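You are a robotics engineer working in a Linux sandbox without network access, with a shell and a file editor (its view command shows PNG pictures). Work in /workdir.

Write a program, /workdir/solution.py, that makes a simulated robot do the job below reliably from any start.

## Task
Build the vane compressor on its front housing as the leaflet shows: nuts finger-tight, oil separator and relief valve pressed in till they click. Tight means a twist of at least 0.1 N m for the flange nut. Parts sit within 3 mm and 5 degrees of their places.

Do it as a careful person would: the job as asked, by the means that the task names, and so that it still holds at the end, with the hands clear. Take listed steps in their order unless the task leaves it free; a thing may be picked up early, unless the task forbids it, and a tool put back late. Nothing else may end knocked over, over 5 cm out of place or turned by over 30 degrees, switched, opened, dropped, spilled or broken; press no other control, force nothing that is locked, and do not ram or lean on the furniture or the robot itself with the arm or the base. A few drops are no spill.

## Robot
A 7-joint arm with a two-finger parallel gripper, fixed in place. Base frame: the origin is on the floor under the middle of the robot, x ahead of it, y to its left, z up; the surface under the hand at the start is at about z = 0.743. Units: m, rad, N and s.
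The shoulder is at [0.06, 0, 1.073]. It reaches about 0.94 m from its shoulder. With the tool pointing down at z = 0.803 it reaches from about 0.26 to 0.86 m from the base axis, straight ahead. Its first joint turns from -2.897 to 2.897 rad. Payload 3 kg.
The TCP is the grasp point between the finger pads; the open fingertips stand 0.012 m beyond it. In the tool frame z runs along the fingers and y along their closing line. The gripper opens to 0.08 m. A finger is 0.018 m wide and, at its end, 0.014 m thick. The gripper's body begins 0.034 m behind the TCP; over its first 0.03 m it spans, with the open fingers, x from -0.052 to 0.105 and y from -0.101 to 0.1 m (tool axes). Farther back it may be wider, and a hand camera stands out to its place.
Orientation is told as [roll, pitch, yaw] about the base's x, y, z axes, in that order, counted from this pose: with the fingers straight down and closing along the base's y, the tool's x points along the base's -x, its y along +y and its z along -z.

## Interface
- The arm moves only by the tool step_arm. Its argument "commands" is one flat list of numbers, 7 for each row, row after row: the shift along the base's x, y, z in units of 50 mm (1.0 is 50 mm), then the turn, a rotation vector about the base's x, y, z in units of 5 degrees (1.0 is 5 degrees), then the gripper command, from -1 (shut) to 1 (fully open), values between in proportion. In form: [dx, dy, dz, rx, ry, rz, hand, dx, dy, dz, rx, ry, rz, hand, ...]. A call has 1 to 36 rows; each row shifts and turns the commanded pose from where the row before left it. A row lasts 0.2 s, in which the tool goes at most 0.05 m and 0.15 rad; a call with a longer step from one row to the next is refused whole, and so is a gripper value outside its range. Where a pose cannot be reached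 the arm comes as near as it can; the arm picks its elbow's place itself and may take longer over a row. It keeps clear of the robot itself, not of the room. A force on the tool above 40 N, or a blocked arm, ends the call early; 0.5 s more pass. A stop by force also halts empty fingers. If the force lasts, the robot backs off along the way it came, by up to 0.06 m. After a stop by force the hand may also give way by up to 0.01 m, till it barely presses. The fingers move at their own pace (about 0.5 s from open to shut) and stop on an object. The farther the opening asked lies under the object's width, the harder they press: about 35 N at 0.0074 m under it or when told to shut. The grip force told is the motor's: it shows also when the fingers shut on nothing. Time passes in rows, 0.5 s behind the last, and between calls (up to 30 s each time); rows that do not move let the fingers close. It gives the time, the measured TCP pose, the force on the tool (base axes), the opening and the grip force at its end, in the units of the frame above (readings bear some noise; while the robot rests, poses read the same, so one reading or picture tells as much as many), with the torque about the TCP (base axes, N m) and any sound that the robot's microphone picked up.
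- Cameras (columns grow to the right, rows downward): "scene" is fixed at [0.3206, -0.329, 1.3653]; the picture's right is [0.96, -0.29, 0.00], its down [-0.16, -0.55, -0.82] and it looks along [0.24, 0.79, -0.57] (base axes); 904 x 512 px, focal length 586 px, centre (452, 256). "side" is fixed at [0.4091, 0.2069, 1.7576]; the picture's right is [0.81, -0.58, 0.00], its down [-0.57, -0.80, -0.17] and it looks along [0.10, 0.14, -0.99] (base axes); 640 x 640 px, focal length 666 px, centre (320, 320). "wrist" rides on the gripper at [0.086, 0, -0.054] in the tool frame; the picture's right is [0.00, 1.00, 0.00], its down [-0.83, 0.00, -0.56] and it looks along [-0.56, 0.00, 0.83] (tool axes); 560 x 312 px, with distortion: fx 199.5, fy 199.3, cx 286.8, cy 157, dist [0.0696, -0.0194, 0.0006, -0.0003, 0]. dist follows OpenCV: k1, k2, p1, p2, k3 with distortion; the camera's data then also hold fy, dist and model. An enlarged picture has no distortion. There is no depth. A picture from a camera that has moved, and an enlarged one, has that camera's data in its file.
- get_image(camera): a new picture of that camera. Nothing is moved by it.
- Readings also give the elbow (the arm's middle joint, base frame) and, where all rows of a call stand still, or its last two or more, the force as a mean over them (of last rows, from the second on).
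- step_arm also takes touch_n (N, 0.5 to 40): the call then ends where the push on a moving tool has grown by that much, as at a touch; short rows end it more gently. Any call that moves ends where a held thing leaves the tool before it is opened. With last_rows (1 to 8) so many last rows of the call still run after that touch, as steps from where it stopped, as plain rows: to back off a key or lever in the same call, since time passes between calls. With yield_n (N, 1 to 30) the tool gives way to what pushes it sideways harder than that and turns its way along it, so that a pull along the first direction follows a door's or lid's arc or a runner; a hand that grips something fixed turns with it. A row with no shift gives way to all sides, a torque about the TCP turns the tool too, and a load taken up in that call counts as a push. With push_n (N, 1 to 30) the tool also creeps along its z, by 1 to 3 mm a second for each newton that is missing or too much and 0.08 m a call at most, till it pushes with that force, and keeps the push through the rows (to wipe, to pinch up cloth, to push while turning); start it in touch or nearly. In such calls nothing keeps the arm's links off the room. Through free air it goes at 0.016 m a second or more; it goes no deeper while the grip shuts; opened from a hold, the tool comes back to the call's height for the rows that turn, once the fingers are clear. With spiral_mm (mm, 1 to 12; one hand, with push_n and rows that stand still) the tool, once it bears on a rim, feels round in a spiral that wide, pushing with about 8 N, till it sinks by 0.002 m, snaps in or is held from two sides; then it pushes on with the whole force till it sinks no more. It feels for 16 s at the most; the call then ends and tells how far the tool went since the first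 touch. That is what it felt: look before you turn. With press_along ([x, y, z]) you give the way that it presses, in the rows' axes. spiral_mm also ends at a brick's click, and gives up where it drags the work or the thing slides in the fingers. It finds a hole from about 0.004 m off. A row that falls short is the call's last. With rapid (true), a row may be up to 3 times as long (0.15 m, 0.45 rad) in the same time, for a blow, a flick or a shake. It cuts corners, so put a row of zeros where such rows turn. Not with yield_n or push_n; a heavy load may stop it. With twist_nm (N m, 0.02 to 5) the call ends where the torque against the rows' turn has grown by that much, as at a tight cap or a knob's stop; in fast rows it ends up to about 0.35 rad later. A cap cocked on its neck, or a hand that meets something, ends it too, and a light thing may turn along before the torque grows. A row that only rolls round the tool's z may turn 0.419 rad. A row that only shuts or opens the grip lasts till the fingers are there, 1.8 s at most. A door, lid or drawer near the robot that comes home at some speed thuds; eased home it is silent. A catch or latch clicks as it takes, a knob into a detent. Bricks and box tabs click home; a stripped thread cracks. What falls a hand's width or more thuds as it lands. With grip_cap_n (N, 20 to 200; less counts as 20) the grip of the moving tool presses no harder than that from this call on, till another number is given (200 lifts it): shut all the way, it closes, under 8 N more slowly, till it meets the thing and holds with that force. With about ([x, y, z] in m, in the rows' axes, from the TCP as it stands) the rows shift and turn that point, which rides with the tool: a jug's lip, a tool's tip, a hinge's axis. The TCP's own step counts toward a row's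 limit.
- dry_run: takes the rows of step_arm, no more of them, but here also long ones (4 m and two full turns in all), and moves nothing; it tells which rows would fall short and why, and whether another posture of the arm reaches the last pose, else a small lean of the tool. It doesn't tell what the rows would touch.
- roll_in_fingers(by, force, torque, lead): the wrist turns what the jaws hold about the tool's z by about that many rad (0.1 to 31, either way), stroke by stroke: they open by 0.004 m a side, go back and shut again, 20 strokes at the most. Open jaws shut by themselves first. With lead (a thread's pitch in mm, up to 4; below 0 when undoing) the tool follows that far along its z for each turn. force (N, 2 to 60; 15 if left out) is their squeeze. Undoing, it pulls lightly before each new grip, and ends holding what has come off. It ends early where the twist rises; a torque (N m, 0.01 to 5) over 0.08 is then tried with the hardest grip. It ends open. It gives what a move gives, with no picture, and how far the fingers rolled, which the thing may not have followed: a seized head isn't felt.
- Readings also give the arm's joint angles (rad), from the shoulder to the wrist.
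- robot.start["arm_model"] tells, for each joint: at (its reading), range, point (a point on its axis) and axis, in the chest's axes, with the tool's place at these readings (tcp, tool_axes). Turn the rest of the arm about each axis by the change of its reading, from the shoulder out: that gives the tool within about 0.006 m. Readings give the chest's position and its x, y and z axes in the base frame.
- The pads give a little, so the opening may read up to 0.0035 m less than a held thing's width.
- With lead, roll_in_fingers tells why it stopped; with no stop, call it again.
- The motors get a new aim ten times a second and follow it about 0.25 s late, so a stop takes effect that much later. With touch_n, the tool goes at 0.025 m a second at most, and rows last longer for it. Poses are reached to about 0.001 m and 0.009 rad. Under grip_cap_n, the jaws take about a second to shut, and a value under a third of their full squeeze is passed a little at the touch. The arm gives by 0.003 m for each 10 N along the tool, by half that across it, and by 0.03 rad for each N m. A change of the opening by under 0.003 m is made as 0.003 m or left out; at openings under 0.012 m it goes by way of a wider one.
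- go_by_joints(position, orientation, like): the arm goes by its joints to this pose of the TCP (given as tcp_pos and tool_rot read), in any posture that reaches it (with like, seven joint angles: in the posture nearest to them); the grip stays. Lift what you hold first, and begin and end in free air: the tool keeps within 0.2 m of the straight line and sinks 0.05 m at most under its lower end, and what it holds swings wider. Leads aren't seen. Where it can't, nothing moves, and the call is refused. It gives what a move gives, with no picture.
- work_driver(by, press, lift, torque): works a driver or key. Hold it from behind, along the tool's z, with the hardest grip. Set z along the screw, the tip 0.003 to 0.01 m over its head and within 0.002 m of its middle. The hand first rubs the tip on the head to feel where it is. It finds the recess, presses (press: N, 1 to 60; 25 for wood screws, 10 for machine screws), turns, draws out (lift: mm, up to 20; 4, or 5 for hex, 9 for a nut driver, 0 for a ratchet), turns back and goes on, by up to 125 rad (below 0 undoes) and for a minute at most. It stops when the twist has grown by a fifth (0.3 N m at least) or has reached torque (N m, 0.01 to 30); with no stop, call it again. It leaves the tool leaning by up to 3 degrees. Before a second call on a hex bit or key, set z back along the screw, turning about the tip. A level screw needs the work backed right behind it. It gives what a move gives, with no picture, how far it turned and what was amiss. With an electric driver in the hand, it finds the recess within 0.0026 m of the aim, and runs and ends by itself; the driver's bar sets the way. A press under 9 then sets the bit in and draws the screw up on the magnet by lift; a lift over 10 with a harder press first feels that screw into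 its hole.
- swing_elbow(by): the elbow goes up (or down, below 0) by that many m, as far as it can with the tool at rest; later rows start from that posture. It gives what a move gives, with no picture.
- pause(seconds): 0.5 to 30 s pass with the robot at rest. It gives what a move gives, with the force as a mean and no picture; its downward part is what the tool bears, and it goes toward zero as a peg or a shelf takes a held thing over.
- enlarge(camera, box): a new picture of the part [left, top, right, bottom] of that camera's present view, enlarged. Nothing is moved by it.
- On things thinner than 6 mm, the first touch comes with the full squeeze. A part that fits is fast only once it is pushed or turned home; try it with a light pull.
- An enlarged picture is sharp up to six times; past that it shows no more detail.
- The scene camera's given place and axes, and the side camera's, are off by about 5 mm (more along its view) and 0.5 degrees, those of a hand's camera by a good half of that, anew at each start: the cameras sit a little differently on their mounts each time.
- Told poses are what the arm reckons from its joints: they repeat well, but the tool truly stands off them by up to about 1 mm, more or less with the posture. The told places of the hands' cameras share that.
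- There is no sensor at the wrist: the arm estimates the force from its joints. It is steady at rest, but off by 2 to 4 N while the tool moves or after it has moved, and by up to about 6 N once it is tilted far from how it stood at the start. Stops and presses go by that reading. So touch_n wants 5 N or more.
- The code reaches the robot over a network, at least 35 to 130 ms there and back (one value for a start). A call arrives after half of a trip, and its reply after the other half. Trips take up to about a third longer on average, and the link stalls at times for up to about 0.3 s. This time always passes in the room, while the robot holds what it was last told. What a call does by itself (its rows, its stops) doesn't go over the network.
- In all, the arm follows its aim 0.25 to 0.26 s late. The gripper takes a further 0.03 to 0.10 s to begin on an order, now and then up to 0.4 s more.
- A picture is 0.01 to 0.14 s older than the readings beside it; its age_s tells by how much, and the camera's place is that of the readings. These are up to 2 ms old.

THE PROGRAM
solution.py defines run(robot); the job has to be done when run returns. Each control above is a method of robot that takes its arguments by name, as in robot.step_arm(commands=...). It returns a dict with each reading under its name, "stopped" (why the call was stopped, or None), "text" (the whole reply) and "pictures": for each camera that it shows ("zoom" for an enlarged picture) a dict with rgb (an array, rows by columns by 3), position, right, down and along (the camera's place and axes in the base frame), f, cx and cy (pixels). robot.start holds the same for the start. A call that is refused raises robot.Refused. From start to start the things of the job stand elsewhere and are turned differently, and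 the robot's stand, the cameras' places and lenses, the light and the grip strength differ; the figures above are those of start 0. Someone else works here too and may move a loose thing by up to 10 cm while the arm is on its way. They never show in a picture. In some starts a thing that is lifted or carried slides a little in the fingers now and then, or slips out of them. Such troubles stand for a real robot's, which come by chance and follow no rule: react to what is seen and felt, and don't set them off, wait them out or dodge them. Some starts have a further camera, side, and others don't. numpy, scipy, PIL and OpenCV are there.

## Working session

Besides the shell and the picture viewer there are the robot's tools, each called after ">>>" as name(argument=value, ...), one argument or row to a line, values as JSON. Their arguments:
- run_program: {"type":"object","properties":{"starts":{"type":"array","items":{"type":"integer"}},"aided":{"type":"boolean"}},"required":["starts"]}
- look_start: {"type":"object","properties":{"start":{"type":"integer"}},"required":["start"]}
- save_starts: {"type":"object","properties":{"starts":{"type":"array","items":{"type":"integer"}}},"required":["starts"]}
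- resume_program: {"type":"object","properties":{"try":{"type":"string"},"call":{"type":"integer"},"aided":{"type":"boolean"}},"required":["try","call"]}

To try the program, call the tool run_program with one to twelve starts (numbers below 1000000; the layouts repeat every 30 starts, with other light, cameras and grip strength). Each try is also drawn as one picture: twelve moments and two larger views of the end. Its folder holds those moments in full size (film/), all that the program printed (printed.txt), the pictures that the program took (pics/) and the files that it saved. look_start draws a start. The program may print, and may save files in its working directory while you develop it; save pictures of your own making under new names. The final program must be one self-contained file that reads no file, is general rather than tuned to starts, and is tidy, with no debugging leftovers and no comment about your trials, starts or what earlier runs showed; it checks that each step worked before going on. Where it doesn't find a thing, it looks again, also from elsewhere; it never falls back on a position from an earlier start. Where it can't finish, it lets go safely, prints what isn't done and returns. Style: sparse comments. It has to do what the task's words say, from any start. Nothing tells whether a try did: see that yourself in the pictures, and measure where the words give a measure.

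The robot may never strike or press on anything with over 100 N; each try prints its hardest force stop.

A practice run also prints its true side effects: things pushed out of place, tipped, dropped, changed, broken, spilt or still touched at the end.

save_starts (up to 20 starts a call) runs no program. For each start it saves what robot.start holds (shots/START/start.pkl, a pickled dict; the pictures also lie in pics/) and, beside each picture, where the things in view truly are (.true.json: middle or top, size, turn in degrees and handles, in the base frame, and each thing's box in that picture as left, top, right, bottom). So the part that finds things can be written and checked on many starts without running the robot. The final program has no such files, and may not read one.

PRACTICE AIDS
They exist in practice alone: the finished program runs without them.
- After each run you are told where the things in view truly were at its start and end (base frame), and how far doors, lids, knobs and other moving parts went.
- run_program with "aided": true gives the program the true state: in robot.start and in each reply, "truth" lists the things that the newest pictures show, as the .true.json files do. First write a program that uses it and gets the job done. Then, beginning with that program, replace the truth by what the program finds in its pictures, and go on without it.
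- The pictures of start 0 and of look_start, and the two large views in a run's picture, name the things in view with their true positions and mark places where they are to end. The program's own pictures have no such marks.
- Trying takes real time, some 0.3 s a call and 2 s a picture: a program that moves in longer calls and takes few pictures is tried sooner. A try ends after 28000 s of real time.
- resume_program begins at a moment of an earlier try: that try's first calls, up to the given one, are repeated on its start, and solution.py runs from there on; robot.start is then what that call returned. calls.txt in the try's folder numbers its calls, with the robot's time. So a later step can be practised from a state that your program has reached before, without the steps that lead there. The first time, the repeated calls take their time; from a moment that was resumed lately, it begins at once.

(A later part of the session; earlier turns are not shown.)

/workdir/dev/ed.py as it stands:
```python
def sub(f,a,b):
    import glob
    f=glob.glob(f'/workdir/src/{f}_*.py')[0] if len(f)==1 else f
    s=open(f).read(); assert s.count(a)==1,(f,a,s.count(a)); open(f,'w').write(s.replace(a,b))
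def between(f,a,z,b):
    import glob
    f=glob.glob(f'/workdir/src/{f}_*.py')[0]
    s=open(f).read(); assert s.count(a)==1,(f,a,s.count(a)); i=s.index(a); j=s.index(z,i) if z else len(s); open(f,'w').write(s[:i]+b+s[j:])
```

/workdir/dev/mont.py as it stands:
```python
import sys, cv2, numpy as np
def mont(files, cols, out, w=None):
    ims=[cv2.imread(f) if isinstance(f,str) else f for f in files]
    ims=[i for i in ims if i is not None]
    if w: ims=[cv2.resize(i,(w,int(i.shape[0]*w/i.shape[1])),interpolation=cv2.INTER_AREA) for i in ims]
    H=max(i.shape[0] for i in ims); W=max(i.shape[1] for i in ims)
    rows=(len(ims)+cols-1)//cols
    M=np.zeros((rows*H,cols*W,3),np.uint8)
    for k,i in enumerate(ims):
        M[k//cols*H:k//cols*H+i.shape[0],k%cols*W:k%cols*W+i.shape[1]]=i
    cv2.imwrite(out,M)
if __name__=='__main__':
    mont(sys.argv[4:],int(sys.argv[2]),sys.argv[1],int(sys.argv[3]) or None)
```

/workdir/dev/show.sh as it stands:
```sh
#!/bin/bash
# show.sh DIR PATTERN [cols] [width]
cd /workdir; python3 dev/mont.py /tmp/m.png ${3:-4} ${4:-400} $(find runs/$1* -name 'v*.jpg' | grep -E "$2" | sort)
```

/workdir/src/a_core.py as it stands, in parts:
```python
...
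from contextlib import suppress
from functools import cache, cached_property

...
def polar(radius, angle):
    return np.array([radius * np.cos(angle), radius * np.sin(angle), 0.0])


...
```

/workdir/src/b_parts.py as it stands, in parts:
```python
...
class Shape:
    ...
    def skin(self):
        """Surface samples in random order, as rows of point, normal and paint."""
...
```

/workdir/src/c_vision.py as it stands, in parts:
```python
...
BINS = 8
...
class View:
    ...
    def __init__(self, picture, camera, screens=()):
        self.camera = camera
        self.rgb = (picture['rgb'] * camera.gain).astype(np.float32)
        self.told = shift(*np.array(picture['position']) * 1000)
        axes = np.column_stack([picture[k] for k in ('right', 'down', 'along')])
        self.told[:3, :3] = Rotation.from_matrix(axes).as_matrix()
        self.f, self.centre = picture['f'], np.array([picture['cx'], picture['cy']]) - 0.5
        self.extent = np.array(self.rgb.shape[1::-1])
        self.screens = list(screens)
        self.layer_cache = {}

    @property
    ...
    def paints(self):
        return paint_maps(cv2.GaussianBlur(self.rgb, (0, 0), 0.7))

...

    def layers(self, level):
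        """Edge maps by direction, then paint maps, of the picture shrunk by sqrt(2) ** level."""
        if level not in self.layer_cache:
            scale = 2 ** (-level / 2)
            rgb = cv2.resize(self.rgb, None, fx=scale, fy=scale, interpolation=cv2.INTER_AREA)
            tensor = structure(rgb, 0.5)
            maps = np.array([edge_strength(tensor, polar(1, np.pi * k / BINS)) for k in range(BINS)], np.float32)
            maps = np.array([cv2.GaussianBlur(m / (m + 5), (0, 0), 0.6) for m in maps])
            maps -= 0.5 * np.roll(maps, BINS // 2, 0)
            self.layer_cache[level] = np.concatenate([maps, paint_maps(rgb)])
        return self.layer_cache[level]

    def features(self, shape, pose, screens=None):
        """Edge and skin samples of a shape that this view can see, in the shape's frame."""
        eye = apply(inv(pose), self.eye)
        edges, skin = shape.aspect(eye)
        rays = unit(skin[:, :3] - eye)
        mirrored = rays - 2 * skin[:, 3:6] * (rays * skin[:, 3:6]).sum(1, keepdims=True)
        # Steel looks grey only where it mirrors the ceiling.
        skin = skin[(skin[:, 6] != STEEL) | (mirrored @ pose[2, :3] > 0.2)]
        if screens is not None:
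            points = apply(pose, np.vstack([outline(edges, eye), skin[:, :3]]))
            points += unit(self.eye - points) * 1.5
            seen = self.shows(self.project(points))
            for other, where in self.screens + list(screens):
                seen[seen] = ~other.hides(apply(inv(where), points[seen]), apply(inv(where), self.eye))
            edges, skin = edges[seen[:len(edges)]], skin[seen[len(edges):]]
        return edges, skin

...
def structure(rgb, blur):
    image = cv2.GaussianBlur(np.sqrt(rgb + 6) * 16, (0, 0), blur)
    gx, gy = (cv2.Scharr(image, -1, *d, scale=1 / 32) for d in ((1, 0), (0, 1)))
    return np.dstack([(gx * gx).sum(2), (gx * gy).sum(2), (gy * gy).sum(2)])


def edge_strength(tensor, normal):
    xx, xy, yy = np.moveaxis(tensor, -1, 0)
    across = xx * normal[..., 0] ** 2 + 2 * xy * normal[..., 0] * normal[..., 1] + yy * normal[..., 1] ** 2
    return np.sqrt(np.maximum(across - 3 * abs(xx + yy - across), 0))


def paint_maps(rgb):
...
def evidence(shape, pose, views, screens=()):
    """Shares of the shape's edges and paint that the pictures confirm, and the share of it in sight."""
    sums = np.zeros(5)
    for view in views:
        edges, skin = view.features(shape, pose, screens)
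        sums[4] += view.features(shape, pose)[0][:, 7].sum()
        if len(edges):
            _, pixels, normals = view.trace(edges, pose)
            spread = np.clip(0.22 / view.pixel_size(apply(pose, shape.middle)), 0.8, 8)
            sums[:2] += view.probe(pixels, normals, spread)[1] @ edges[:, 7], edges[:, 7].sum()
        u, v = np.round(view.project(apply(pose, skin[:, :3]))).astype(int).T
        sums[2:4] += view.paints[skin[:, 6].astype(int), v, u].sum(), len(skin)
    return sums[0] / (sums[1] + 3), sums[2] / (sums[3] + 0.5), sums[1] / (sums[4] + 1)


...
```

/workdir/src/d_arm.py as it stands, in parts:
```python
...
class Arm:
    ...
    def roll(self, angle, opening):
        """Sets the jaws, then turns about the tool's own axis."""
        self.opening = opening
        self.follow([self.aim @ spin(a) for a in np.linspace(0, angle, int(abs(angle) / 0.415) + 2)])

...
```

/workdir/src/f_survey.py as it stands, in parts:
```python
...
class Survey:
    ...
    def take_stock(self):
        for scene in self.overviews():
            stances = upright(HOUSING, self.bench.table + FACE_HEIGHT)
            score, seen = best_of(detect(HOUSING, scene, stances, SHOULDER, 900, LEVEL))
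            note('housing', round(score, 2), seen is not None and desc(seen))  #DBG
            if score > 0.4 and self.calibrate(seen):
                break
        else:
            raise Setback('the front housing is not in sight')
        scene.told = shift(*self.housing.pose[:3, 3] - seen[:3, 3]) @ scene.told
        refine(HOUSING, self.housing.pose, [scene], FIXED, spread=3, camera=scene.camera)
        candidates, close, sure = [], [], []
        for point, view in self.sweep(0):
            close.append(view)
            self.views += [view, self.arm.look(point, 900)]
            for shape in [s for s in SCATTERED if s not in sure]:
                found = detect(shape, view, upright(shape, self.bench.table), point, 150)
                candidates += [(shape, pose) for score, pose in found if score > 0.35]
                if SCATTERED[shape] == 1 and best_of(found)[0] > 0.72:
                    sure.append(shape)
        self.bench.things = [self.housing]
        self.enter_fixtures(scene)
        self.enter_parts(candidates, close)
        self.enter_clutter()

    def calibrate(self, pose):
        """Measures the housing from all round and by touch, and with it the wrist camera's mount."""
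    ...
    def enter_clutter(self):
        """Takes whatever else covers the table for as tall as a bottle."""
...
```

>>> run_program(
  starts=[1,6,7,8,10,13],
  aided=true,
)

```text
start 1: the program did not end by itself; ended at 120 s after 72 calls; force stops 0; side effects: none; picture: runs/025_start1/film.png
truly, at the start (base frame, m): needle bearing middle [0.83, 0.036, 0.757], turned 88.0 degrees; needle bearing middle [0.543, 0.042, 0.757], turned -103.0 degrees; oval cylinder middle [0.603, 0.139, 0.77], turned 85.0 degrees; slotted rotor middle [0.365, -0.196, 0.802], turned 38.0 degrees; vane middle [0.487, -0.318, 0.774], turned -12.0 degrees; vane middle [0.481, -0.343, 0.774], turned -12.0 degrees; vane middle [0.476, -0.369, 0.774], turned -12.0 degrees; vane middle [0.47, -0.394, 0.774], turned -12.0 degrees; vane middle [0.465, -0.419, 0.774], turned -12.0 degrees; valve sleeve middle [0.561, -0.489, 0.769], turned -2.0 degrees; valve sleeve middle [0.588, 0.012, 0.769], turned 16.0 degrees; end plate middle [0.729, -0.027, 0.763], turned -106.0 degrees; flange nut middle [0.584, -0.058, 0.759], turned -146.0 degrees; flange nut middle [0.492, -0.098, 0.759], turned -97.0 degrees; flange nut middle [0.471, -0.152, 0.759], turned -126.0 degrees; flange nut middle [0.478, -0.2, 0.759], turned -64.0 degrees
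truly, at the end (base frame, m): needle bearing middle [0.83, 0.036, 0.757], turned 88.0 degrees; needle bearing middle [0.543, 0.042, 0.757], turned -103.0 degrees; oval cylinder middle [0.603, 0.139, 0.77], turned 85.0 degrees; slotted rotor middle [0.365, -0.196, 0.802], turned 38.0 degrees; vane middle [0.487, -0.318, 0.774], turned -12.0 degrees; vane middle [0.481, -0.343, 0.774], turned -12.0 degrees; vane middle [0.476, -0.369, 0.774], turned -12.0 degrees; vane middle [0.47, -0.394, 0.774], turned -12.0 degrees; vane middle [0.465, -0.419, 0.774], turned -12.0 degrees; valve sleeve middle [0.561, -0.489, 0.769], turned -2.0 degrees; valve sleeve middle [0.588, 0.012, 0.769], turned 16.0 degrees; end plate middle [0.729, -0.027, 0.763], turned -106.0 degrees; flange nut middle [0.584, -0.058, 0.759], turned -146.0 degrees; flange nut middle [0.492, -0.098, 0.759], turned -97.0 degrees; flange nut middle [0.471, -0.152, 0.759], turned -126.0 degrees; flange nut middle [0.478, -0.2, 0.759], turned -64.0 degrees
[7s #1] housing 0.7 (604.6,-184.8,810.1) yaw -102.0 tilt 0.0
[19s #3] housing close 0.77
[50s #21] calibrated (609.7,-184.8,811.1) yaw -102.2 tilt 0.0 [-1.74  0.04 -0.16] [-0.6   0.27 -0.15] [0.79 0.79 0.75 0.68 0.69 0.79 0.74 0.79]
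[57s #25] touched (609.7,-184.8,811.4) yaw -102.2 tilt 0.0 [-1.75  0.27 -0.44] [-0.59  0.27 -0.16] [0.8  0.79 0.74 0.65 0.72 0.79 0.74 0.78 0.79]
[57s #25]    per view [-0.1  0.   0.1  0.  -0.1 -0.   0.   0.1 -0.1 -0.3 -0.2 -0.2  0.  -0.   0.3  0.   0.   0.  -0.  -0.   0.2  0.  -0.   0.2  0.1 -0.  -0.4]
[153s #72] leaflet [0.54, 0.15, 0.18] (-16.7,181.4,-62.0) yaw -0.6 tilt 0.0
[163s #72] tray [0.73, 0.56, 0.32] (208.3,-34.9,-62.0) yaw 89.8 tilt 0.0
[163s #72]     oval cylinder 0.81 (-315.8,-75.1,-62.0) yaw -172.8 tilt 0.0 True
[163s #72]     end plate 0.78 (-179.6,82.9,-62.0) yaw -3.6 tilt 0.0 True
[163s #72]     slotted rotor 0.7 (62.1,-236.6,-62.0) yaw 139.9 tilt 0.0 True
[166s #72]     needle bearing 0.64 (-262.6,168.4,-62.0) yaw 62.9 tilt 0.0 True
[166s #72]     needle bearing 0.63 (-208.3,-113.4,-62.0) yaw 21.2 tilt 0.0 True
[166s #72]     valve sleeve 0.6 (307.4,17.1,-62.0) yaw 115.0 tilt 0.0 True
[166s #72]     flange nut 0.6 (-3.4,-143.0,-62.0) yaw 97.5 tilt 0.0 True
[166s #72]     flange nut 0.6 (-60.4,-132.7,-62.0) yaw 124.8 tilt 0.0 True
[166s #72]     valve sleeve 0.59 (-188.2,-62.7,-62.0) yaw -24.6 tilt 0.0 True
[166s #72]     flange nut 0.59 (-118.5,-52.2,-62.0) yaw 138.4 tilt 0.0 True
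[166s #72]     flange nut 0.56 (42.6,-126.0,-62.0) yaw 99.4 tilt 0.0 True
[166s #72]     valve sleeve 0.35 (387.0,67.8,-62.0) yaw -150.4 tilt 0.0 False
[166s #72]     flange nut 0.34 (377.0,186.1,-62.0) yaw 134.7 tilt 0.0 False
[166s #72]     flange nut 0.33 (377.1,185.9,-62.0) yaw 135.1 tilt 0.0 False
[166s #72]     valve sleeve 0.31 (386.0,-62.5,-62.0) yaw -170.9 tilt 0.0 False
[167s #72] checkpoint 0
[167s #72] ===== needle bearing 0 104.1

start 6: the program ran to its end; ended at 2292 s after 1130 calls; force stops 1, the hardest at 40 N; side effects: none; picture: runs/025_start6/film.png
truly, at the start (base frame, m): needle bearing middle [0.505, 0.083, 0.745], turned -80.0 degrees; needle bearing middle [0.781, -0.015, 0.745], turned -75.0 degrees; oval cylinder middle [0.511, 0.186, 0.758], turned -13.0 degrees; slotted rotor middle [0.403, -0.055, 0.79], turned 126.0 degrees; vane middle [0.526, -0.154, 0.762], turned -19.0 degrees; vane middle [0.517, -0.178, 0.762], turned -19.0 degrees; vane middle [0.509, -0.203, 0.762], turned -19.0 degrees; vane middle [0.5, -0.227, 0.762], turned -19.0 degrees; vane middle [0.492, -0.252, 0.762], turned -19.0 degrees; valve sleeve middle [0.705, -0.269, 0.757], turned 148.0 degrees; valve sleeve middle [0.617, -0.105, 0.757], turned 134.0 degrees; end plate middle [0.684, 0.106, 0.751], turned -103.0 degrees; flange nut middle [0.494, -0.033, 0.747], turned -86.0 degrees; flange nut middle [0.592, 0.08, 0.747], turned 28.0 degrees; flange nut middle [0.56, 0.005, 0.747], turned -82.0 degrees; flange nut middle [0.564, -0.106, 0.747], turned -134.0 degrees
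truly, at the end (base frame, m):

start 7: the program ran to its end; ended at 997 s after 384 calls; force stops 0; side effects: none; picture: runs/025_start7/film.png
truly, at the start (base frame, m): needle bearing middle [0.252, 0.787, 0.754], turned -58.0 degrees; needle bearing middle [0.392, 0.745, 0.754], turned 137.0 degrees; oval cylinder middle [0.361, 0.313, 0.766], turned 2.0 degrees; slotted rotor middle [0.729, 0.441, 0.798], turned -98.0 degrees; vane middle [0.563, 0.342, 0.77], turned 40.0 degrees; vane middle [0.579, 0.322, 0.77], turned 40.0 degrees; vane middle [0.596, 0.302, 0.77], turned 40.0 degrees; vane middle [0.613, 0.282, 0.77], turned 40.0 degrees; vane middle [0.63, 0.262, 0.77], turned 40.0 degrees; valve sleeve middle [0.436, 0.241, 0.765], turned -110.0 degrees; valve sleeve middle [0.526, 0.641, 0.765], turned 2.0 degrees; end plate middle [0.332, 0.554, 0.759], turned -127.0 degrees; flange nut middle [0.39, 0.487, 0.755], turned -73.0 degrees; flange nut middle [0.451, 0.361, 0.755], turned 143.0 degrees; flange nut middle [0.464, 0.418, 0.755], turned -57.0 degrees; flange nut middle [0.478, 0.332, 0.755], turned -50.0 degrees
truly, at the end (base frame, m): needle bearing middle [0.533, 0.504, 0.8], turned -124.0 degrees; needle bearing middle [0.348, 0.848, 0.754], turned 132.0 degrees; oval cylinder middle [0.532, 0.504, 0.828], turned -50.0 degrees; slotted rotor middle [0.737, 0.489, 0.773], turned 144.0 degrees; vane middle [0.563, 0.342, 0.77], turned 40.0 degrees; vane middle [0.579, 0.322, 0.77], turned 40.0 degrees; vane middle [0.596, 0.302, 0.77], turned 40.0 degrees; vane middle [0.613, 0.282, 0.77], turned 40.0 degrees; vane middle [0.63, 0.262, 0.77], turned 40.0 degrees; valve sleeve middle [0.436, 0.241, 0.765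], turned -110.0 degrees; valve sleeve middle [0.526, 0.641, 0.765], turned 2.0 degrees; end plate middle [0.332, 0.554, 0.759], turned -127.0 degrees; flange nut middle [0.39, 0.487, 0.755], turned -73.0 degrees; flange nut middle [0.451, 0.361, 0.755], turned 143.0 degrees; flange nut middle [0.464, 0.418, 0.755], turned -57.0 degrees; flange nut middle [0.478, 0.332, 0.755], turned -50.0 degrees

start 8: the simulator could not run this start; take another

start 10: the simulator could not run this start; take another

start 13: the program ran to its end; ended at 1014 s after 482 calls; force stops 0; side effects: none; picture: runs/025_start13/film.png
truly, at the start (base frame, m): needle bearing middle [0.44, 0.357, 0.745], turned -146.0 degrees; needle bearing middle [0.767, 0.367, 0.745], turned -61.0 degrees; oval cylinder middle [0.595, 0.315, 0.757], turned -101.0 degrees; slotted rotor middle [0.458, 0.037, 0.789], turned 151.0 degrees; vane middle [0.595, -0.016, 0.762], turned 3.0 degrees; vane middle [0.597, -0.042, 0.762], turned 3.0 degrees; vane middle [0.598, -0.068, 0.762], turned 3.0 degrees; vane middle [0.599, -0.094, 0.762], turned 3.0 degrees; vane middle [0.601, -0.12, 0.762], turned 3.0 degrees; valve sleeve middle [0.801, -0.074, 0.757], turned 35.0 degrees; valve sleeve middle [0.696, 0.018, 0.757], turned -68.0 degrees; end plate middle [0.438, 0.213, 0.75], turned -20.0 degrees; flange nut middle [0.537, 0.202, 0.746], turned 59.0 degrees; flange nut middle [0.579, 0.135, 0.746], turned -91.0 degrees; flange nut middle [0.522, 0.073, 0.746], turned -95.0 degrees; flange nut middle [0.578, 0.051, 0.746], turned -88.0 degrees
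truly, at the end (base frame, m): needle bearing middle [0.44, 0.357, 0.745], turned -146.0 degrees; needle bearing middle [0.67, 0.131, 0.792], turned 93.0 degrees; oval cylinder middle [0.67, 0.132, 0.819], turned -87.0 degrees; slotted rotor middle [0.67, 0.131, 0.813], turned -86.0 degrees; vane middle [0.688, 0.135, 0.819], turned -13.0 degrees; vane middle [0.679, 0.115, 0.819], turned -85.0 degrees; vane middle [0.658, 0.118, 0.819], turned -157.0 degrees; vane middle [0.475, -0.179, 0.739], turned -111.0 degrees; vane middle [0.654, 0.138, 0.819], turned 130.0 degrees; valve sleeve middle [0.801, -0.074, 0.757], turned 35.0 degrees; valve sleeve middle [0.696, 0.018, 0.757], turned -68.0 degrees; end plate middle [0.438, 0.213, 0.75], turned -20.0 degrees; flange nut middle [0.537, 0.202, 0.746], turned 59.0 degrees; flange nut middle [0.579, 0.135, 0.746], turned -91.0 degrees; flange nut middle [0.563, 0.12, 0.745], turned 63.0 degrees; flange nut middle [0.578, 0.051, 0.746], turned -88.0 degrees
```

```bash
cd /workdir; free -m; nproc; cat /sys/fs/cgroup/memory.max 2>/dev/null; ls runs | tail -7; ls runs/025_start1 | head; tail -3 runs/025_start1/calls.txt | cut -c1-200; tail -3 runs/025_start1/printed.txt; python3 dev/brief.py 025 3000 | sed 's/cf0\.[0-3][^ ]* //g' | cut -c1-900
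```

```text
               total        used        free      shared  buff/cache   available
Mem:            3984         345        3657          13         207        3639
Swap:              0           0           0
2
024_start9
025_start1
025_start10
025_start13
025_start6
025_start7
025_start8
calls.txt
ck00.pkl
film
film.png
pics
printed.txt
solution.py
70 104.1 s enlarge
71 104.2 s enlarge
72 119.9 s dry_run
[166s #72]     valve sleeve 0.31 (386.0,-62.5,-62.0) yaw -170.9 tilt 0.0 False
[167s #72] checkpoint 0
[167s #72] ===== needle bearing 0 104.1
## 025_start1

0 bearing @167s#72:
## 025_start10

0 bearing @447s#73: plan1.29 chk0.77/1.0mm v001 {ODD test drop} !DROPPED FOR THE TEST v002
## 025_start13

0 bearing @447s#74: plan2.09/lean10 chk0.77 v001 {ODD test drop} !DROPPED FOR THE TEST v002 cf0.76(-229.7,109.6,-62.0)t0.0 cf0.73(-229.8,109.6,-62.0)t0.0 plan2.06/lean10 chk0.75 v005 in1.1/1.7 g0.56/13.7 pr-0.0 g0.62/0.0
1 cylinder @982s#126: plan0.47 chk0.73 v009 {ODD test drop} !DROPPED FOR THE TEST v010 cf0.79(-189.4,-71.8,-61.8)t0.0 cf0.78(-189.5,-71.8,-61.8)t0.0 plan0.57 chk0.67 v013 hand0.78(-0.9,-0.1,-1.1)1.7deg in61.7/61.4 g0.71/0.0
2 rotor @1055s#160: plan0.15 chk0.64 v016 {ODD test drop} !DROPPED FOR THE TEST v017 cf0.65(98.0,-222.6,-35.3)t89.0 cf0.59(97.8,-222.7,-35.3)t89.0 plan5.5*Spot/lean24 chk0.54 v020 hand0.39(1.6,-0.1,-0.0)2.5deg in-0.1/-0.0 v022 cf0.65(321.0,-163.4,-34.6)t90.0 cf0.56(321.0,-163.4,-34.6)t90.0 plan2.69/lean45 chk0.6 v025 hand0.46(-5.7,-0.2,-0.4)13.4deg hand0.65(1.3,0.1,-7.0)9.7deg hand0.41(-4.8,0.8,0.2)8.0deg hand0.63(0.2,-0.8,-4.9)8.0deg hand0.50(0.4,-0.2,0.2)0.4deg !THE SLOTTED ROTOR CANNOT BE SET DOWN hand0.47(-12.4,0.8,0.3)14.0deg hand0.63(2.5,-0.9,-11.4)13.7deg hand0.42(-5.8,0.6,-0.1)8.5deg hand0.64(1.2,-0.8,-5.7)8.6deg hand0.45(0.3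,-0.0,-0.5)0.9deg !THE SLOTTED ROTOR CANNOT BE SET DOWN hand0.48(-10.8,0.7,0.6)13.1deg hand0.62(2.3,-0.9,-10.2)12.3deg hand0.42(-5.0,0.6,-0.4)7.8deg hand0.62(0.7,-0.8,-4.7)7.8deg hand0.40(-5.3,0.4,-0.2)8.1deg !THE SLOTTED ROTOR CANNOT BE SET DOWN hand0.73(1.1
3 vane @1511s#329: plan1.17 chk0.7 v057 in15.2/15.0 pr0.9 g0.71/0.0 idx70
4 vane @1568s#356: plan1.25 chk0.72 v060 {ODD test drop} !DROPPED FOR THE TEST v061 cf0.76(213.1,-84.8,-42.0)t90.0 cf0.69(213.0,-84.6,-42.0)t90.0 plan1.22 chk0.68 v064 in15.9/15.0 pr1.7 g0.61/0.0 idx74
5 vane @1668s#401: plan1.26 chk0.71 v067 in15.9/15.0 pr0.3 g0.58/0.0 idx72
6 vane @1727s#430: plan0.75 chk0.67 v070 in15.6/15.0 pr0.7 g0.68/0.0 idx72
7 vane @1786s#459: plan6.02*Spot chk0.6 v073 in-3.6/-4.0 v075 cf0.72(291.2,-227.8,-60.0)t90.0 cf0.78(291.3,-228.1,-58.5)t91.2 !THE VANE LAY WHERE THE FINGERS CANNOT TAKE IT !THE VANE LAY WHERE THE FINGERS CANNOT TAKE IT !THE VANE LAY WHERE THE FINGERS CANNOT TAKE IT !THE VANE LAY WHERE THE FINGERS CANNOT TAKE IT !THE VANE LAY WHERE THE FINGERS CANNOT TAKE IT !THE VANE LAY WHERE THE FINGERS CANNOT TAKE IT !THE VANE LAY WHERE THE FINGERS CANNOT TAKE IT !THE VANE LAY WHERE THE FINGERS CANNOT TAKE IT !THE VANE LAY WHERE THE FINGERS CANNOT TAKE IT !THE VANE LAY WHERE THE FINGERS CANNOT TAKE IT !THE VANE LAY WHERE THE FINGERS CANNOT TAKE IT !THE VANE LAY WHERE THE FINGERS CANNOT TAKE IT !THE VANE LAY WHERE THE FINGERS CANNOT TAKE IT !STOPPED: THE VANE COULD NOT BE FITTED !NOT FITTED: VANE, VALVE SLEEVE, VALVE SLEEVE, END PLATE, NEEDLE BEARING, FLANGE NUT, FLANGE NUT, FLANGE NUT, F {END 2024s}
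## 025_start6

0 bearing @445s#72: plan1.3 chk0.81 v001 {ODD test drop} !DROPPED FOR THE TEST v002 cf0.79(-46.5,115.5,-62.0)t0.0 cf0.77(-46.6,115.5,-62.0)t0.0 plan1.47 chk0.82 v005 in1.8/2.5 g0.63/14.2 pr0.3 g0.73/0.0
1 cylinder @975s#118: plan0.47 chk0.79 v009 {ODD test drop} !DROPPED FOR THE TEST v010 cf0.85(-167.8,-194.1,-61.8)t0.0 cf0.83(-167.9,-194.0,-61.8)t0.0 plan0.47 chk0.75 v013 !THE OVAL CYLINDER SLIPPED OUT OF THE FINGERS v014 cf0.84(-167.5,-195.5,-61.8)t0.0 cf0.84(-167.5,-195.5,-61.8)t0.0 plan0.47 chk0.74 v017 in61.2/61.4 g0.76/0.0
2 rotor @1070s#168: plan0.15 chk0.73 v020 {ODD test drop} !DROPPED FOR THE TEST v021 v023 cf0.62(83.2,-195.7,-34.6)t90.0 cf0.62(83.2,-195.8,-34.6)t90.0 plan5.46*Spot chk0.64 v026 hand0.28(-2.1,-0.2,1.5)0.6deg in0.1/0.0 v028 v029 cf0.54(-232.4,-189.1,-34.6)t90.0 cf0.56(-232.2,-189.0,-34.6)t90.0 plan2.36/lean45 chk0.61 v032 hand0.36(1.3,-0.5,0.7)5.0deg hand0.47(-1.2,0.7,-0.3)12.3deg hand0.52(0.3,-0.3,-0.7)4.4deg hand0.45(-0.2,0.5,0.8)14.6deg hand0.56(-0.7,-0.5,0.3)4.3deg hand0.47(0.2,0.3,-0.2)3.8deg in-1.1/0.0 v039 cf0.74(-200.3,-229.6,-62.0)t0.0 cf0.73(-200.2,-229.8,-62.0)t0.0 plan0.17 chk0.76 v042 in40.2/40.0 g0.75/0.0
3 vane @1370s#272: plan1.27 chk0.69 v045 in15.3/15.0 pr1.1 g0.6/0.0 idx72
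4 vane @1434s#301: plan1.25 chk0.68 v048 {ODD test drop} !DROPPED FOR THE TEST v049 cf0.88(212.4,-147.9,-42.0)t90.0 cf0.86(212.4,-147.8,-42.0)t90.0 plan1.23 chk0.74 v052 in15.6/15.0 pr1.0 g0.68/0.0 idx73
5 vane @1535s#345: plan1.25 chk0.75 v055 in16.0/15.0 pr1.0 g0.5/0.0 idx73
6 vane @1596s#373: plan0.75 chk0.74 v058 in15.8/15.0 pr0.7 g0.62/0.0 idx74
7 vane @1651s#400: plan4.56*Seat/lean45 chk0.93 v061 in-0.2/7.0 eased-0.2 in8.4/7.0 plan0.71 chk0.8 v064 in15.6/15.0 pr0.9 g0.5/0.0 idx75
8 sleeve @1767s#467: plan1.53/lean20 chk0.82 v067 !THE FINGERS MET SOMETHING ABOVE THE VALVE SLEEVE plan0.31 chk0.78 v068 in15.5/15.0 g0.55/0.0
9 sleeve @1818s#493: plan1.34/lean20 chk0.81 v071 {ODD test drop} !DROPPED FOR THE TEST v072 cf0.67(127.7,-17.2,-55.5)t90.0 cf0.62(127.8,-17.0,-55.5)t90.0 plan5.47*Spot chk0.64 v075 in-2.7/-4.0 v077 cf0.72(-192.6,-247.8,-55.5)t90.0 cf0.69(-192.5,-247.7,-55.5)t90.0 plan2.44/lean45 chk0.72 v080 in9.3/9.0 g0.69/0.0
10 plate @1947s#559: plan0.53 chk0.82 v083 {ODD test drop} !DROPPED FOR THE TEST v084 cf0.82(-148.0,-1.7,-62.0)t0.0 cf0.83(-147.9,-1.7,-62.0)t0.0 plan0.53 chk0.81 v087 in18.7/18.0 g0.7/0.0
11 bearing @2025s#593: plan0.44 chk0.78 v090 in0.9/2.5 g0.59/14.5 pr0.3 g0.69/0.0
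12 nut @2155s#624: plan0.54 chk0.81 v094 in-0.5/1.5 turn-2.0/13.6 g0.58/0.0
13 nut @2294s#668: plan0.51 chk0.82 v097 {ODD test drop} !DROPPED FOR THE TEST v098 v101 v104 plan0.53 chk0.86/5.9mm v107 !THE FLANGE NUT SLIPPED OUT OF THE FINGERS v108 cf0.79(88.1,-67.7,-62.0)t0.0 cf0.78(88.1,-67.7,-62.0)t0.0 plan1.09 chk0.8 v111 in-0.7/1.5 turn-2.0/13.6 g0.64/0.0
14 nut @2583s#760: plan0.73 chk0.86 v114 hand0.65(0.0,0.0,-2.0)0.0deg in-0.5/1.5 turn-2.0/13.6 g0.65/0.0
15 nut @2722s#804: cf0.59(46.4,-148.0,-53.4)t93.5 cf0.53(46.6,-147.8,-53.4)t93.5 plan5.63*Spot/lean11 chk0.7 v124 hand0.60(1.2,0.4,-0.4)19.0deg in-9.0/-12.0 {off course [ 0.62 -1.32 0.47] [0.01 0.02 0. ]} v127 cf0.67(-67.8,-168.3,-53.4)t93.5 cf0.64(-67.8,-168.0,-53.4)t93.5 plan2.77*Spot/lean39 chk0.63 v130 in0.3/0.0 v132 cf0.75(-70.2,-170.1,-62.0)t0.0 cf0.74(-70.2,-169.9,-62.0)t0.0 plan0.48 chk0.84 v135 in0.0/1.5 turn-2.0/13.6 g0.63/0.0 g0.57/0.0 turn-5.2/13.1 g0.63/0.0 g0.59/0.0 turn-5.2/13.1 g0.6/0.0 g0.57/0.0 turn-5.2/12.9 g0.61/0.0 g0.6/0.0 turn-5.2/13.1 g0.59/0.0
16 valve @3216s#976: plan0.48 chk0.73 v146 {ODD test drop} !DROPPED FOR THE TEST v147 cf0.62(323.3,-136.9,-54.9)t90.0 cf0.59(323.3,-136.8,-54.9)t90.0 plan6.21*Spot/lean40 chk0.64 v150 hand0.57(0.0,0.4,-1.3)0.0deg in-0.7/0.0 v152 cf0.56(-55.2,-171.0,-54.9)t90.0 cf0.58(-55.2,-171.2,-54.9)t90.0 plan2.64/lean45 chk0.66 v155 hand0.18(-0.0,0.2,-0.3)0.0deg in1.8/2.2 g0.56/0.0 {heard snap} pr0.1 g0.71/0.0
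17 separator @3495s#1058: plan0.25 chk0.77 v160 {ODD test drop} !DROPPED FOR THE TEST v161 cf0.67(251.6,-8.1,-33.0)t90.0 cf0.68(251.5,-8.2,-33.0)t90.0 plan4.98*Spot chk0.65 v164 {heard thud} !THE OIL SEPARATOR SLIPPED OUT OF THE FINGERS v165 v168 v169 cf0.65(148.7,-243.4,-51.0)t90.0 cf0.52(148.7,-243.1,-51.0)t90.0 plan1.94/lean45 chk0.74 v172 in6.6/8.0 g0.7/0.0 {heard snap} pr-0.1 g0.78/0.0 !THE COMPRESSOR IS BUILT. {END 3699s}
## 025_start7

0 bearing @452s#78: plan2.63/lean10 chk0.82 v001 {ODD test drop} !DROPPED FOR THE TEST v002 cf0.8(-284.0,65.9,-62.0)t0.0 cf0.76(-284.1,65.8,-62.0)t0.0 plan1.35*Spot/lean20 chk0.01 v005 !THE NEEDLE BEARING IS NO LONGER WHERE IT WAS v006 cf0.79(-382.5,81.1,-62.0)t0.0 cf0.75(-382.4,80.9,-62.0)t0.0 !THE NEEDLE BEARING LAY WHERE THE FINGERS CANNOT TAKE IT plan2.36/lean10 chk0.81 v009 in-0.4/0.0 v011 cf0.81(-200.1,-271.0,-62.0)t0.0 cf0.74(-200.2,-270.9,-62.0)t0.0 plan1.32 chk0.73 v014 !THE NEEDLE BEARING SLIPPED OUT OF THE FINGERS v015 cf0.76(-225.8,-242.0,-62.0)t0.0 cf0.72(-225.6,-242.1,-62.0)t0.0 plan1.27 chk0.79 v018 in0.6/2.5 eased0.8 g0.38/12.6 pr-0.0 g0.71/0.0
1 cylinder @1090s#187: plan0.62 chk0.85 v022 {ODD test drop} !DROPPED FOR THE TEST v023 cf0.87(39.9,-259.3,-61.8)t0.0 cf0.85(39.8,-259.3,-61.8)t0.0 plan0.5 chk0.83 v026 in61.8/61.4 g0.76/0.0
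2 rotor @1168s#222: plan0.52/lean10 chk0.75 v029 {ODD test drop} !DROPPED FOR THE TEST v030 v031 v032 cf0.4(401.4,199.8,-34.6)t90.0 cf0.57(447.5,-138.4,-27.3)t95.5 {off course [3.06 0.64 0.29] [-0. 0. -0.]} cf0.44(460.3,166.6,-34.6)t90.0 cf0.41(498.5,140.1,-33.7)t90.7 !STOPPED: NO SLOTTED ROTOR IS IN SIGHT !NOT FITTED: SLOTTED ROTOR, VANE, VANE, VANE, VANE, VANE, VALVE SLEEVE, VALVE SLEEVE, END PLATE, NEEDLE BEARING {END 1868s}
## 025_start8

0 bearing @447s#76: plan1.38 chk0.74 v001 {ODD test drop} !DROPPED FOR THE TEST v002 cf0.72(-311.3,35.0,-62.0)t0.0 cf0.53(-311.3,35.1,-62.0)t0.0 plan1.44 chk0.74 v005
```

```bash
cd /workdir/dev && cat > /tmp/e.py <<'EOF'
from ed import *
between('c', "    def layers(self, level):", "    def features(", '''    @lru_cache(6)
    def layers(self, level):
        """Edge maps by direction, then paint maps, of the picture shrunk by sqrt(2) ** level."""
        scale = 2 ** (-level / 2)
        rgb = cv2.resize(self.rgb, None, fx=scale, fy=scale, interpolation=cv2.INTER_AREA)
        tensor = structure(rgb, 0.5)
        maps = np.array([edge_strength(tensor, polar(1, np.pi * k / BINS)) for k in range(BINS)], np.float32)
        maps = np.array([cv2.GaussianBlur(m / (m + 5), (0, 0), 0.6) for m in maps])
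        maps -= 0.5 * np.roll(maps, BINS // 2, 0)
        return np.concatenate([maps, paint_maps(rgb)])

''')
sub('c', "        self.layer_cache = {}\n", "")
sub('c', "return paint_maps(cv2.GaussianBlur(self.rgb, (0, 0), 0.7))", "return paint_maps(cv2.GaussianBlur(self.rgb, (0, 0), 0.7)).astype(np.float16)")
sub('c', "view.paints[skin[:, 6].astype(int), v, u].sum(), len(skin)", "view.paints[skin[:, 6].astype(int), v, u].sum(dtype=float), len(skin)")
sub('a', "import cache, cached_property", "import cache, cached_property, lru_cache")
sub('f', "        self.enter_clutter()\n", "        self.enter_clutter()\n        self.views = []\n")
EOF
PYTHONPATH=. python3 /tmp/e.py; cd ..; dev/show.sh 025_start13 'v0(20|21|2[5-9]|3[0-1]|5[0-6]|7[3-7])_' 5 320; python3 dev/brief.py 025_start13 5000 | grep '^2 rotor' | cut -c900- | sed 's/hand[^ ]* //g'; grep -A12 "plan 6.02" runs/025_start13/printed.txt | cut -c1-200 | head -3
```

```text
1,-0.7,-6.2)10.8deg !THE SLOTTED ROTOR SLIPPED OUT OF THE FINGERS v042 cf0.55(268.2,-189.3,-34.6)t90.0 cf0.54(268.5,-189.3,-34.6)t90.0 plan2.64/lean45 chk0.57 v045 in0.2/40.0 eased0.4 in-0.4/0.0 v051 cf0.67(301.5,-211.1,-62.0)t0.0 cf0.66(301.5,-211.2,-62.0)t0.0 plan0.16 chk0.67 v054 in40.1/40.0 g0.64/0.0
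[1788s #459] plan 6.02 Spot False part (213.0,-84.6,-42.0) yaw -170.7 tilt 90.0 grasp (0.0,11.0,19.7) yaw 0.0 tilt 90.0 53.4 lean 0 strain 0
[1793s #461]   recheck 0.6 [-0.28 -0.   -0.  ] -0.1
        < v073_recheck
```

View /tmp/m.png

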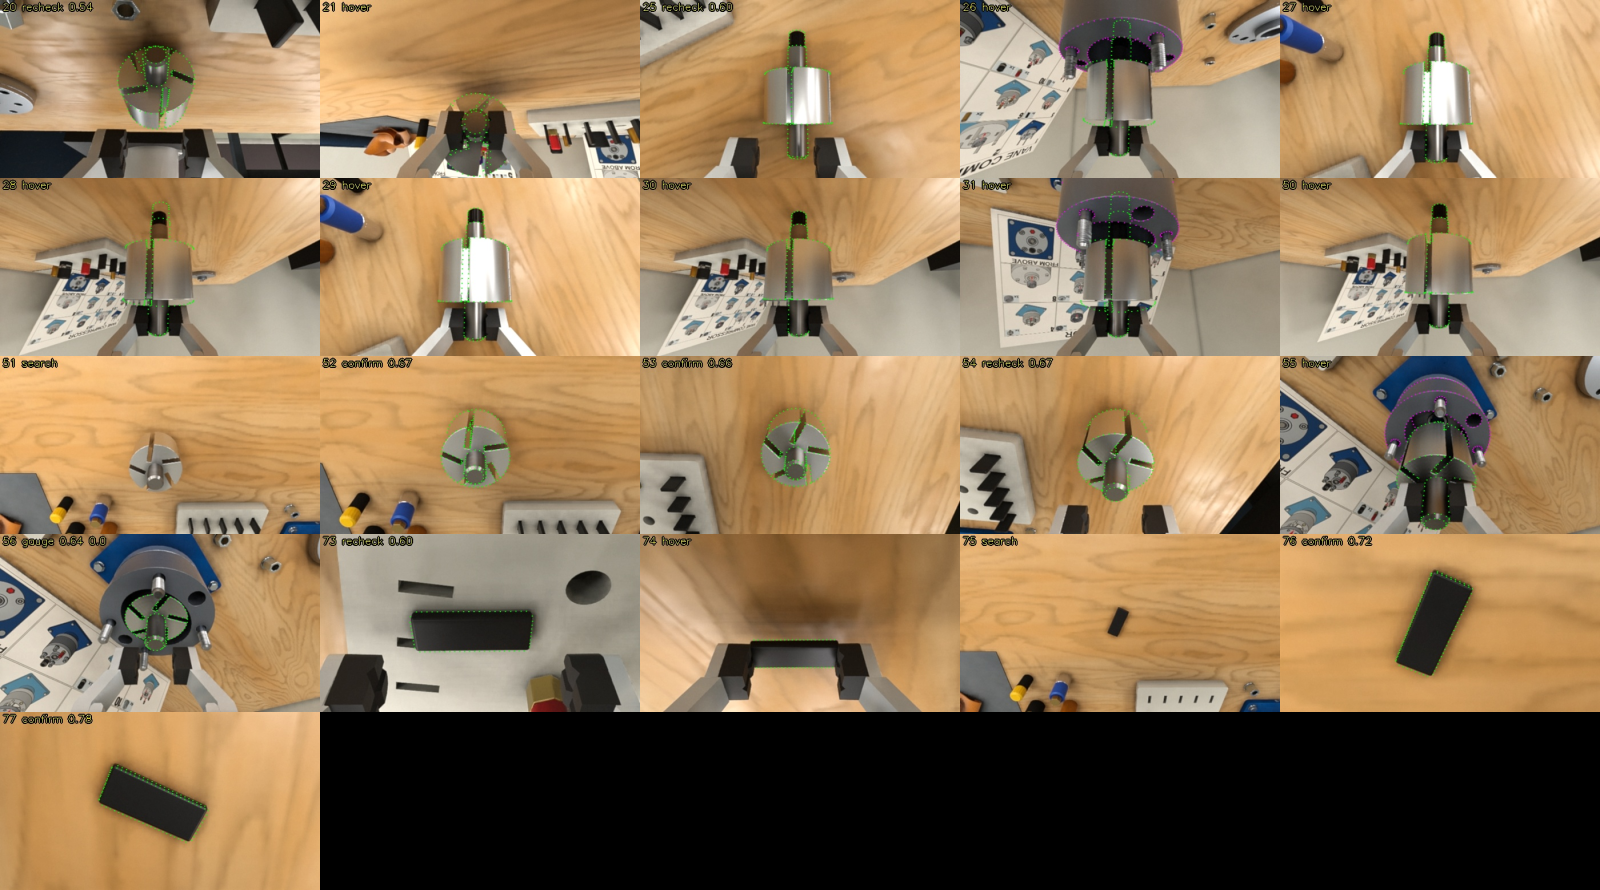

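```bash
cd /workdir; grep -E "in hand|v0(2[6-9]|3[0-1])_" runs/025_start13/printed.txt | sed -n 7,21p | cut -c1-100; grep -E "suspects" runs/025_start7/printed.txt | sed 's/ yaw [-0-9.]* tilt / t/g; s/[][()'"'"']//g' | sed -n 6,9p | cut -c1-150; dev/show.sh 025_start7 'v0(29|3[0-2])_' 2 560
```

```text
[1223s #215]   in hand 0.35 [ 0.   -1.05 -0.31] [  0.     0.   -12.99]
[1223s #215]   in hand 0.46 [ 1.94 -0.95 -0.2 ] [ -0.19  -2.42 -13.06]
        < v026_hover
[1236s #218]   in hand 0.39 [ -0.    -0.78 -15.48] [-0.   -0.    0.42]
[1236s #218]   in hand 0.46 [  1.13  -0.34 -11.35] [-1.38 -6.14  1.18]
        < v027_hover
[1243s #221]   in hand 0.37 [ 0.    0.14 -0.18] [ 0.   -0.   -0.33]
[1243s #221]   in hand 0.39 [ 0.6   0.04 -0.15] [ 0.26 -0.81 -0.17]
        < v028_hover
[1251s #224]   in hand 0.37 [ -0.    -1.5  -12.73] [-0.   -0.    0.81]
[1251s #224]   in hand 0.61 [ 0.06 -0.79 -5.69] [-0.71 -7.19  1.63]
        < v029_hover
[1258s #227]   in hand 0.43 [ 0.   -0.24  0.24] [ 0.   -0.    0.17]
[1258s #227]   in hand 0.5 [ 0.44 -0.21  0.2 ] [-0.05 -0.07  0.36]
        < v030_hover
1229s #234   suspects 
1279s #238   suspects 
1315s #240   suspects 0.33, 152.6,49.1,-16.6 t90.0, 0.33, 150.4,49.0,-16.6 t90.0
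1330s #244   suspects 
```

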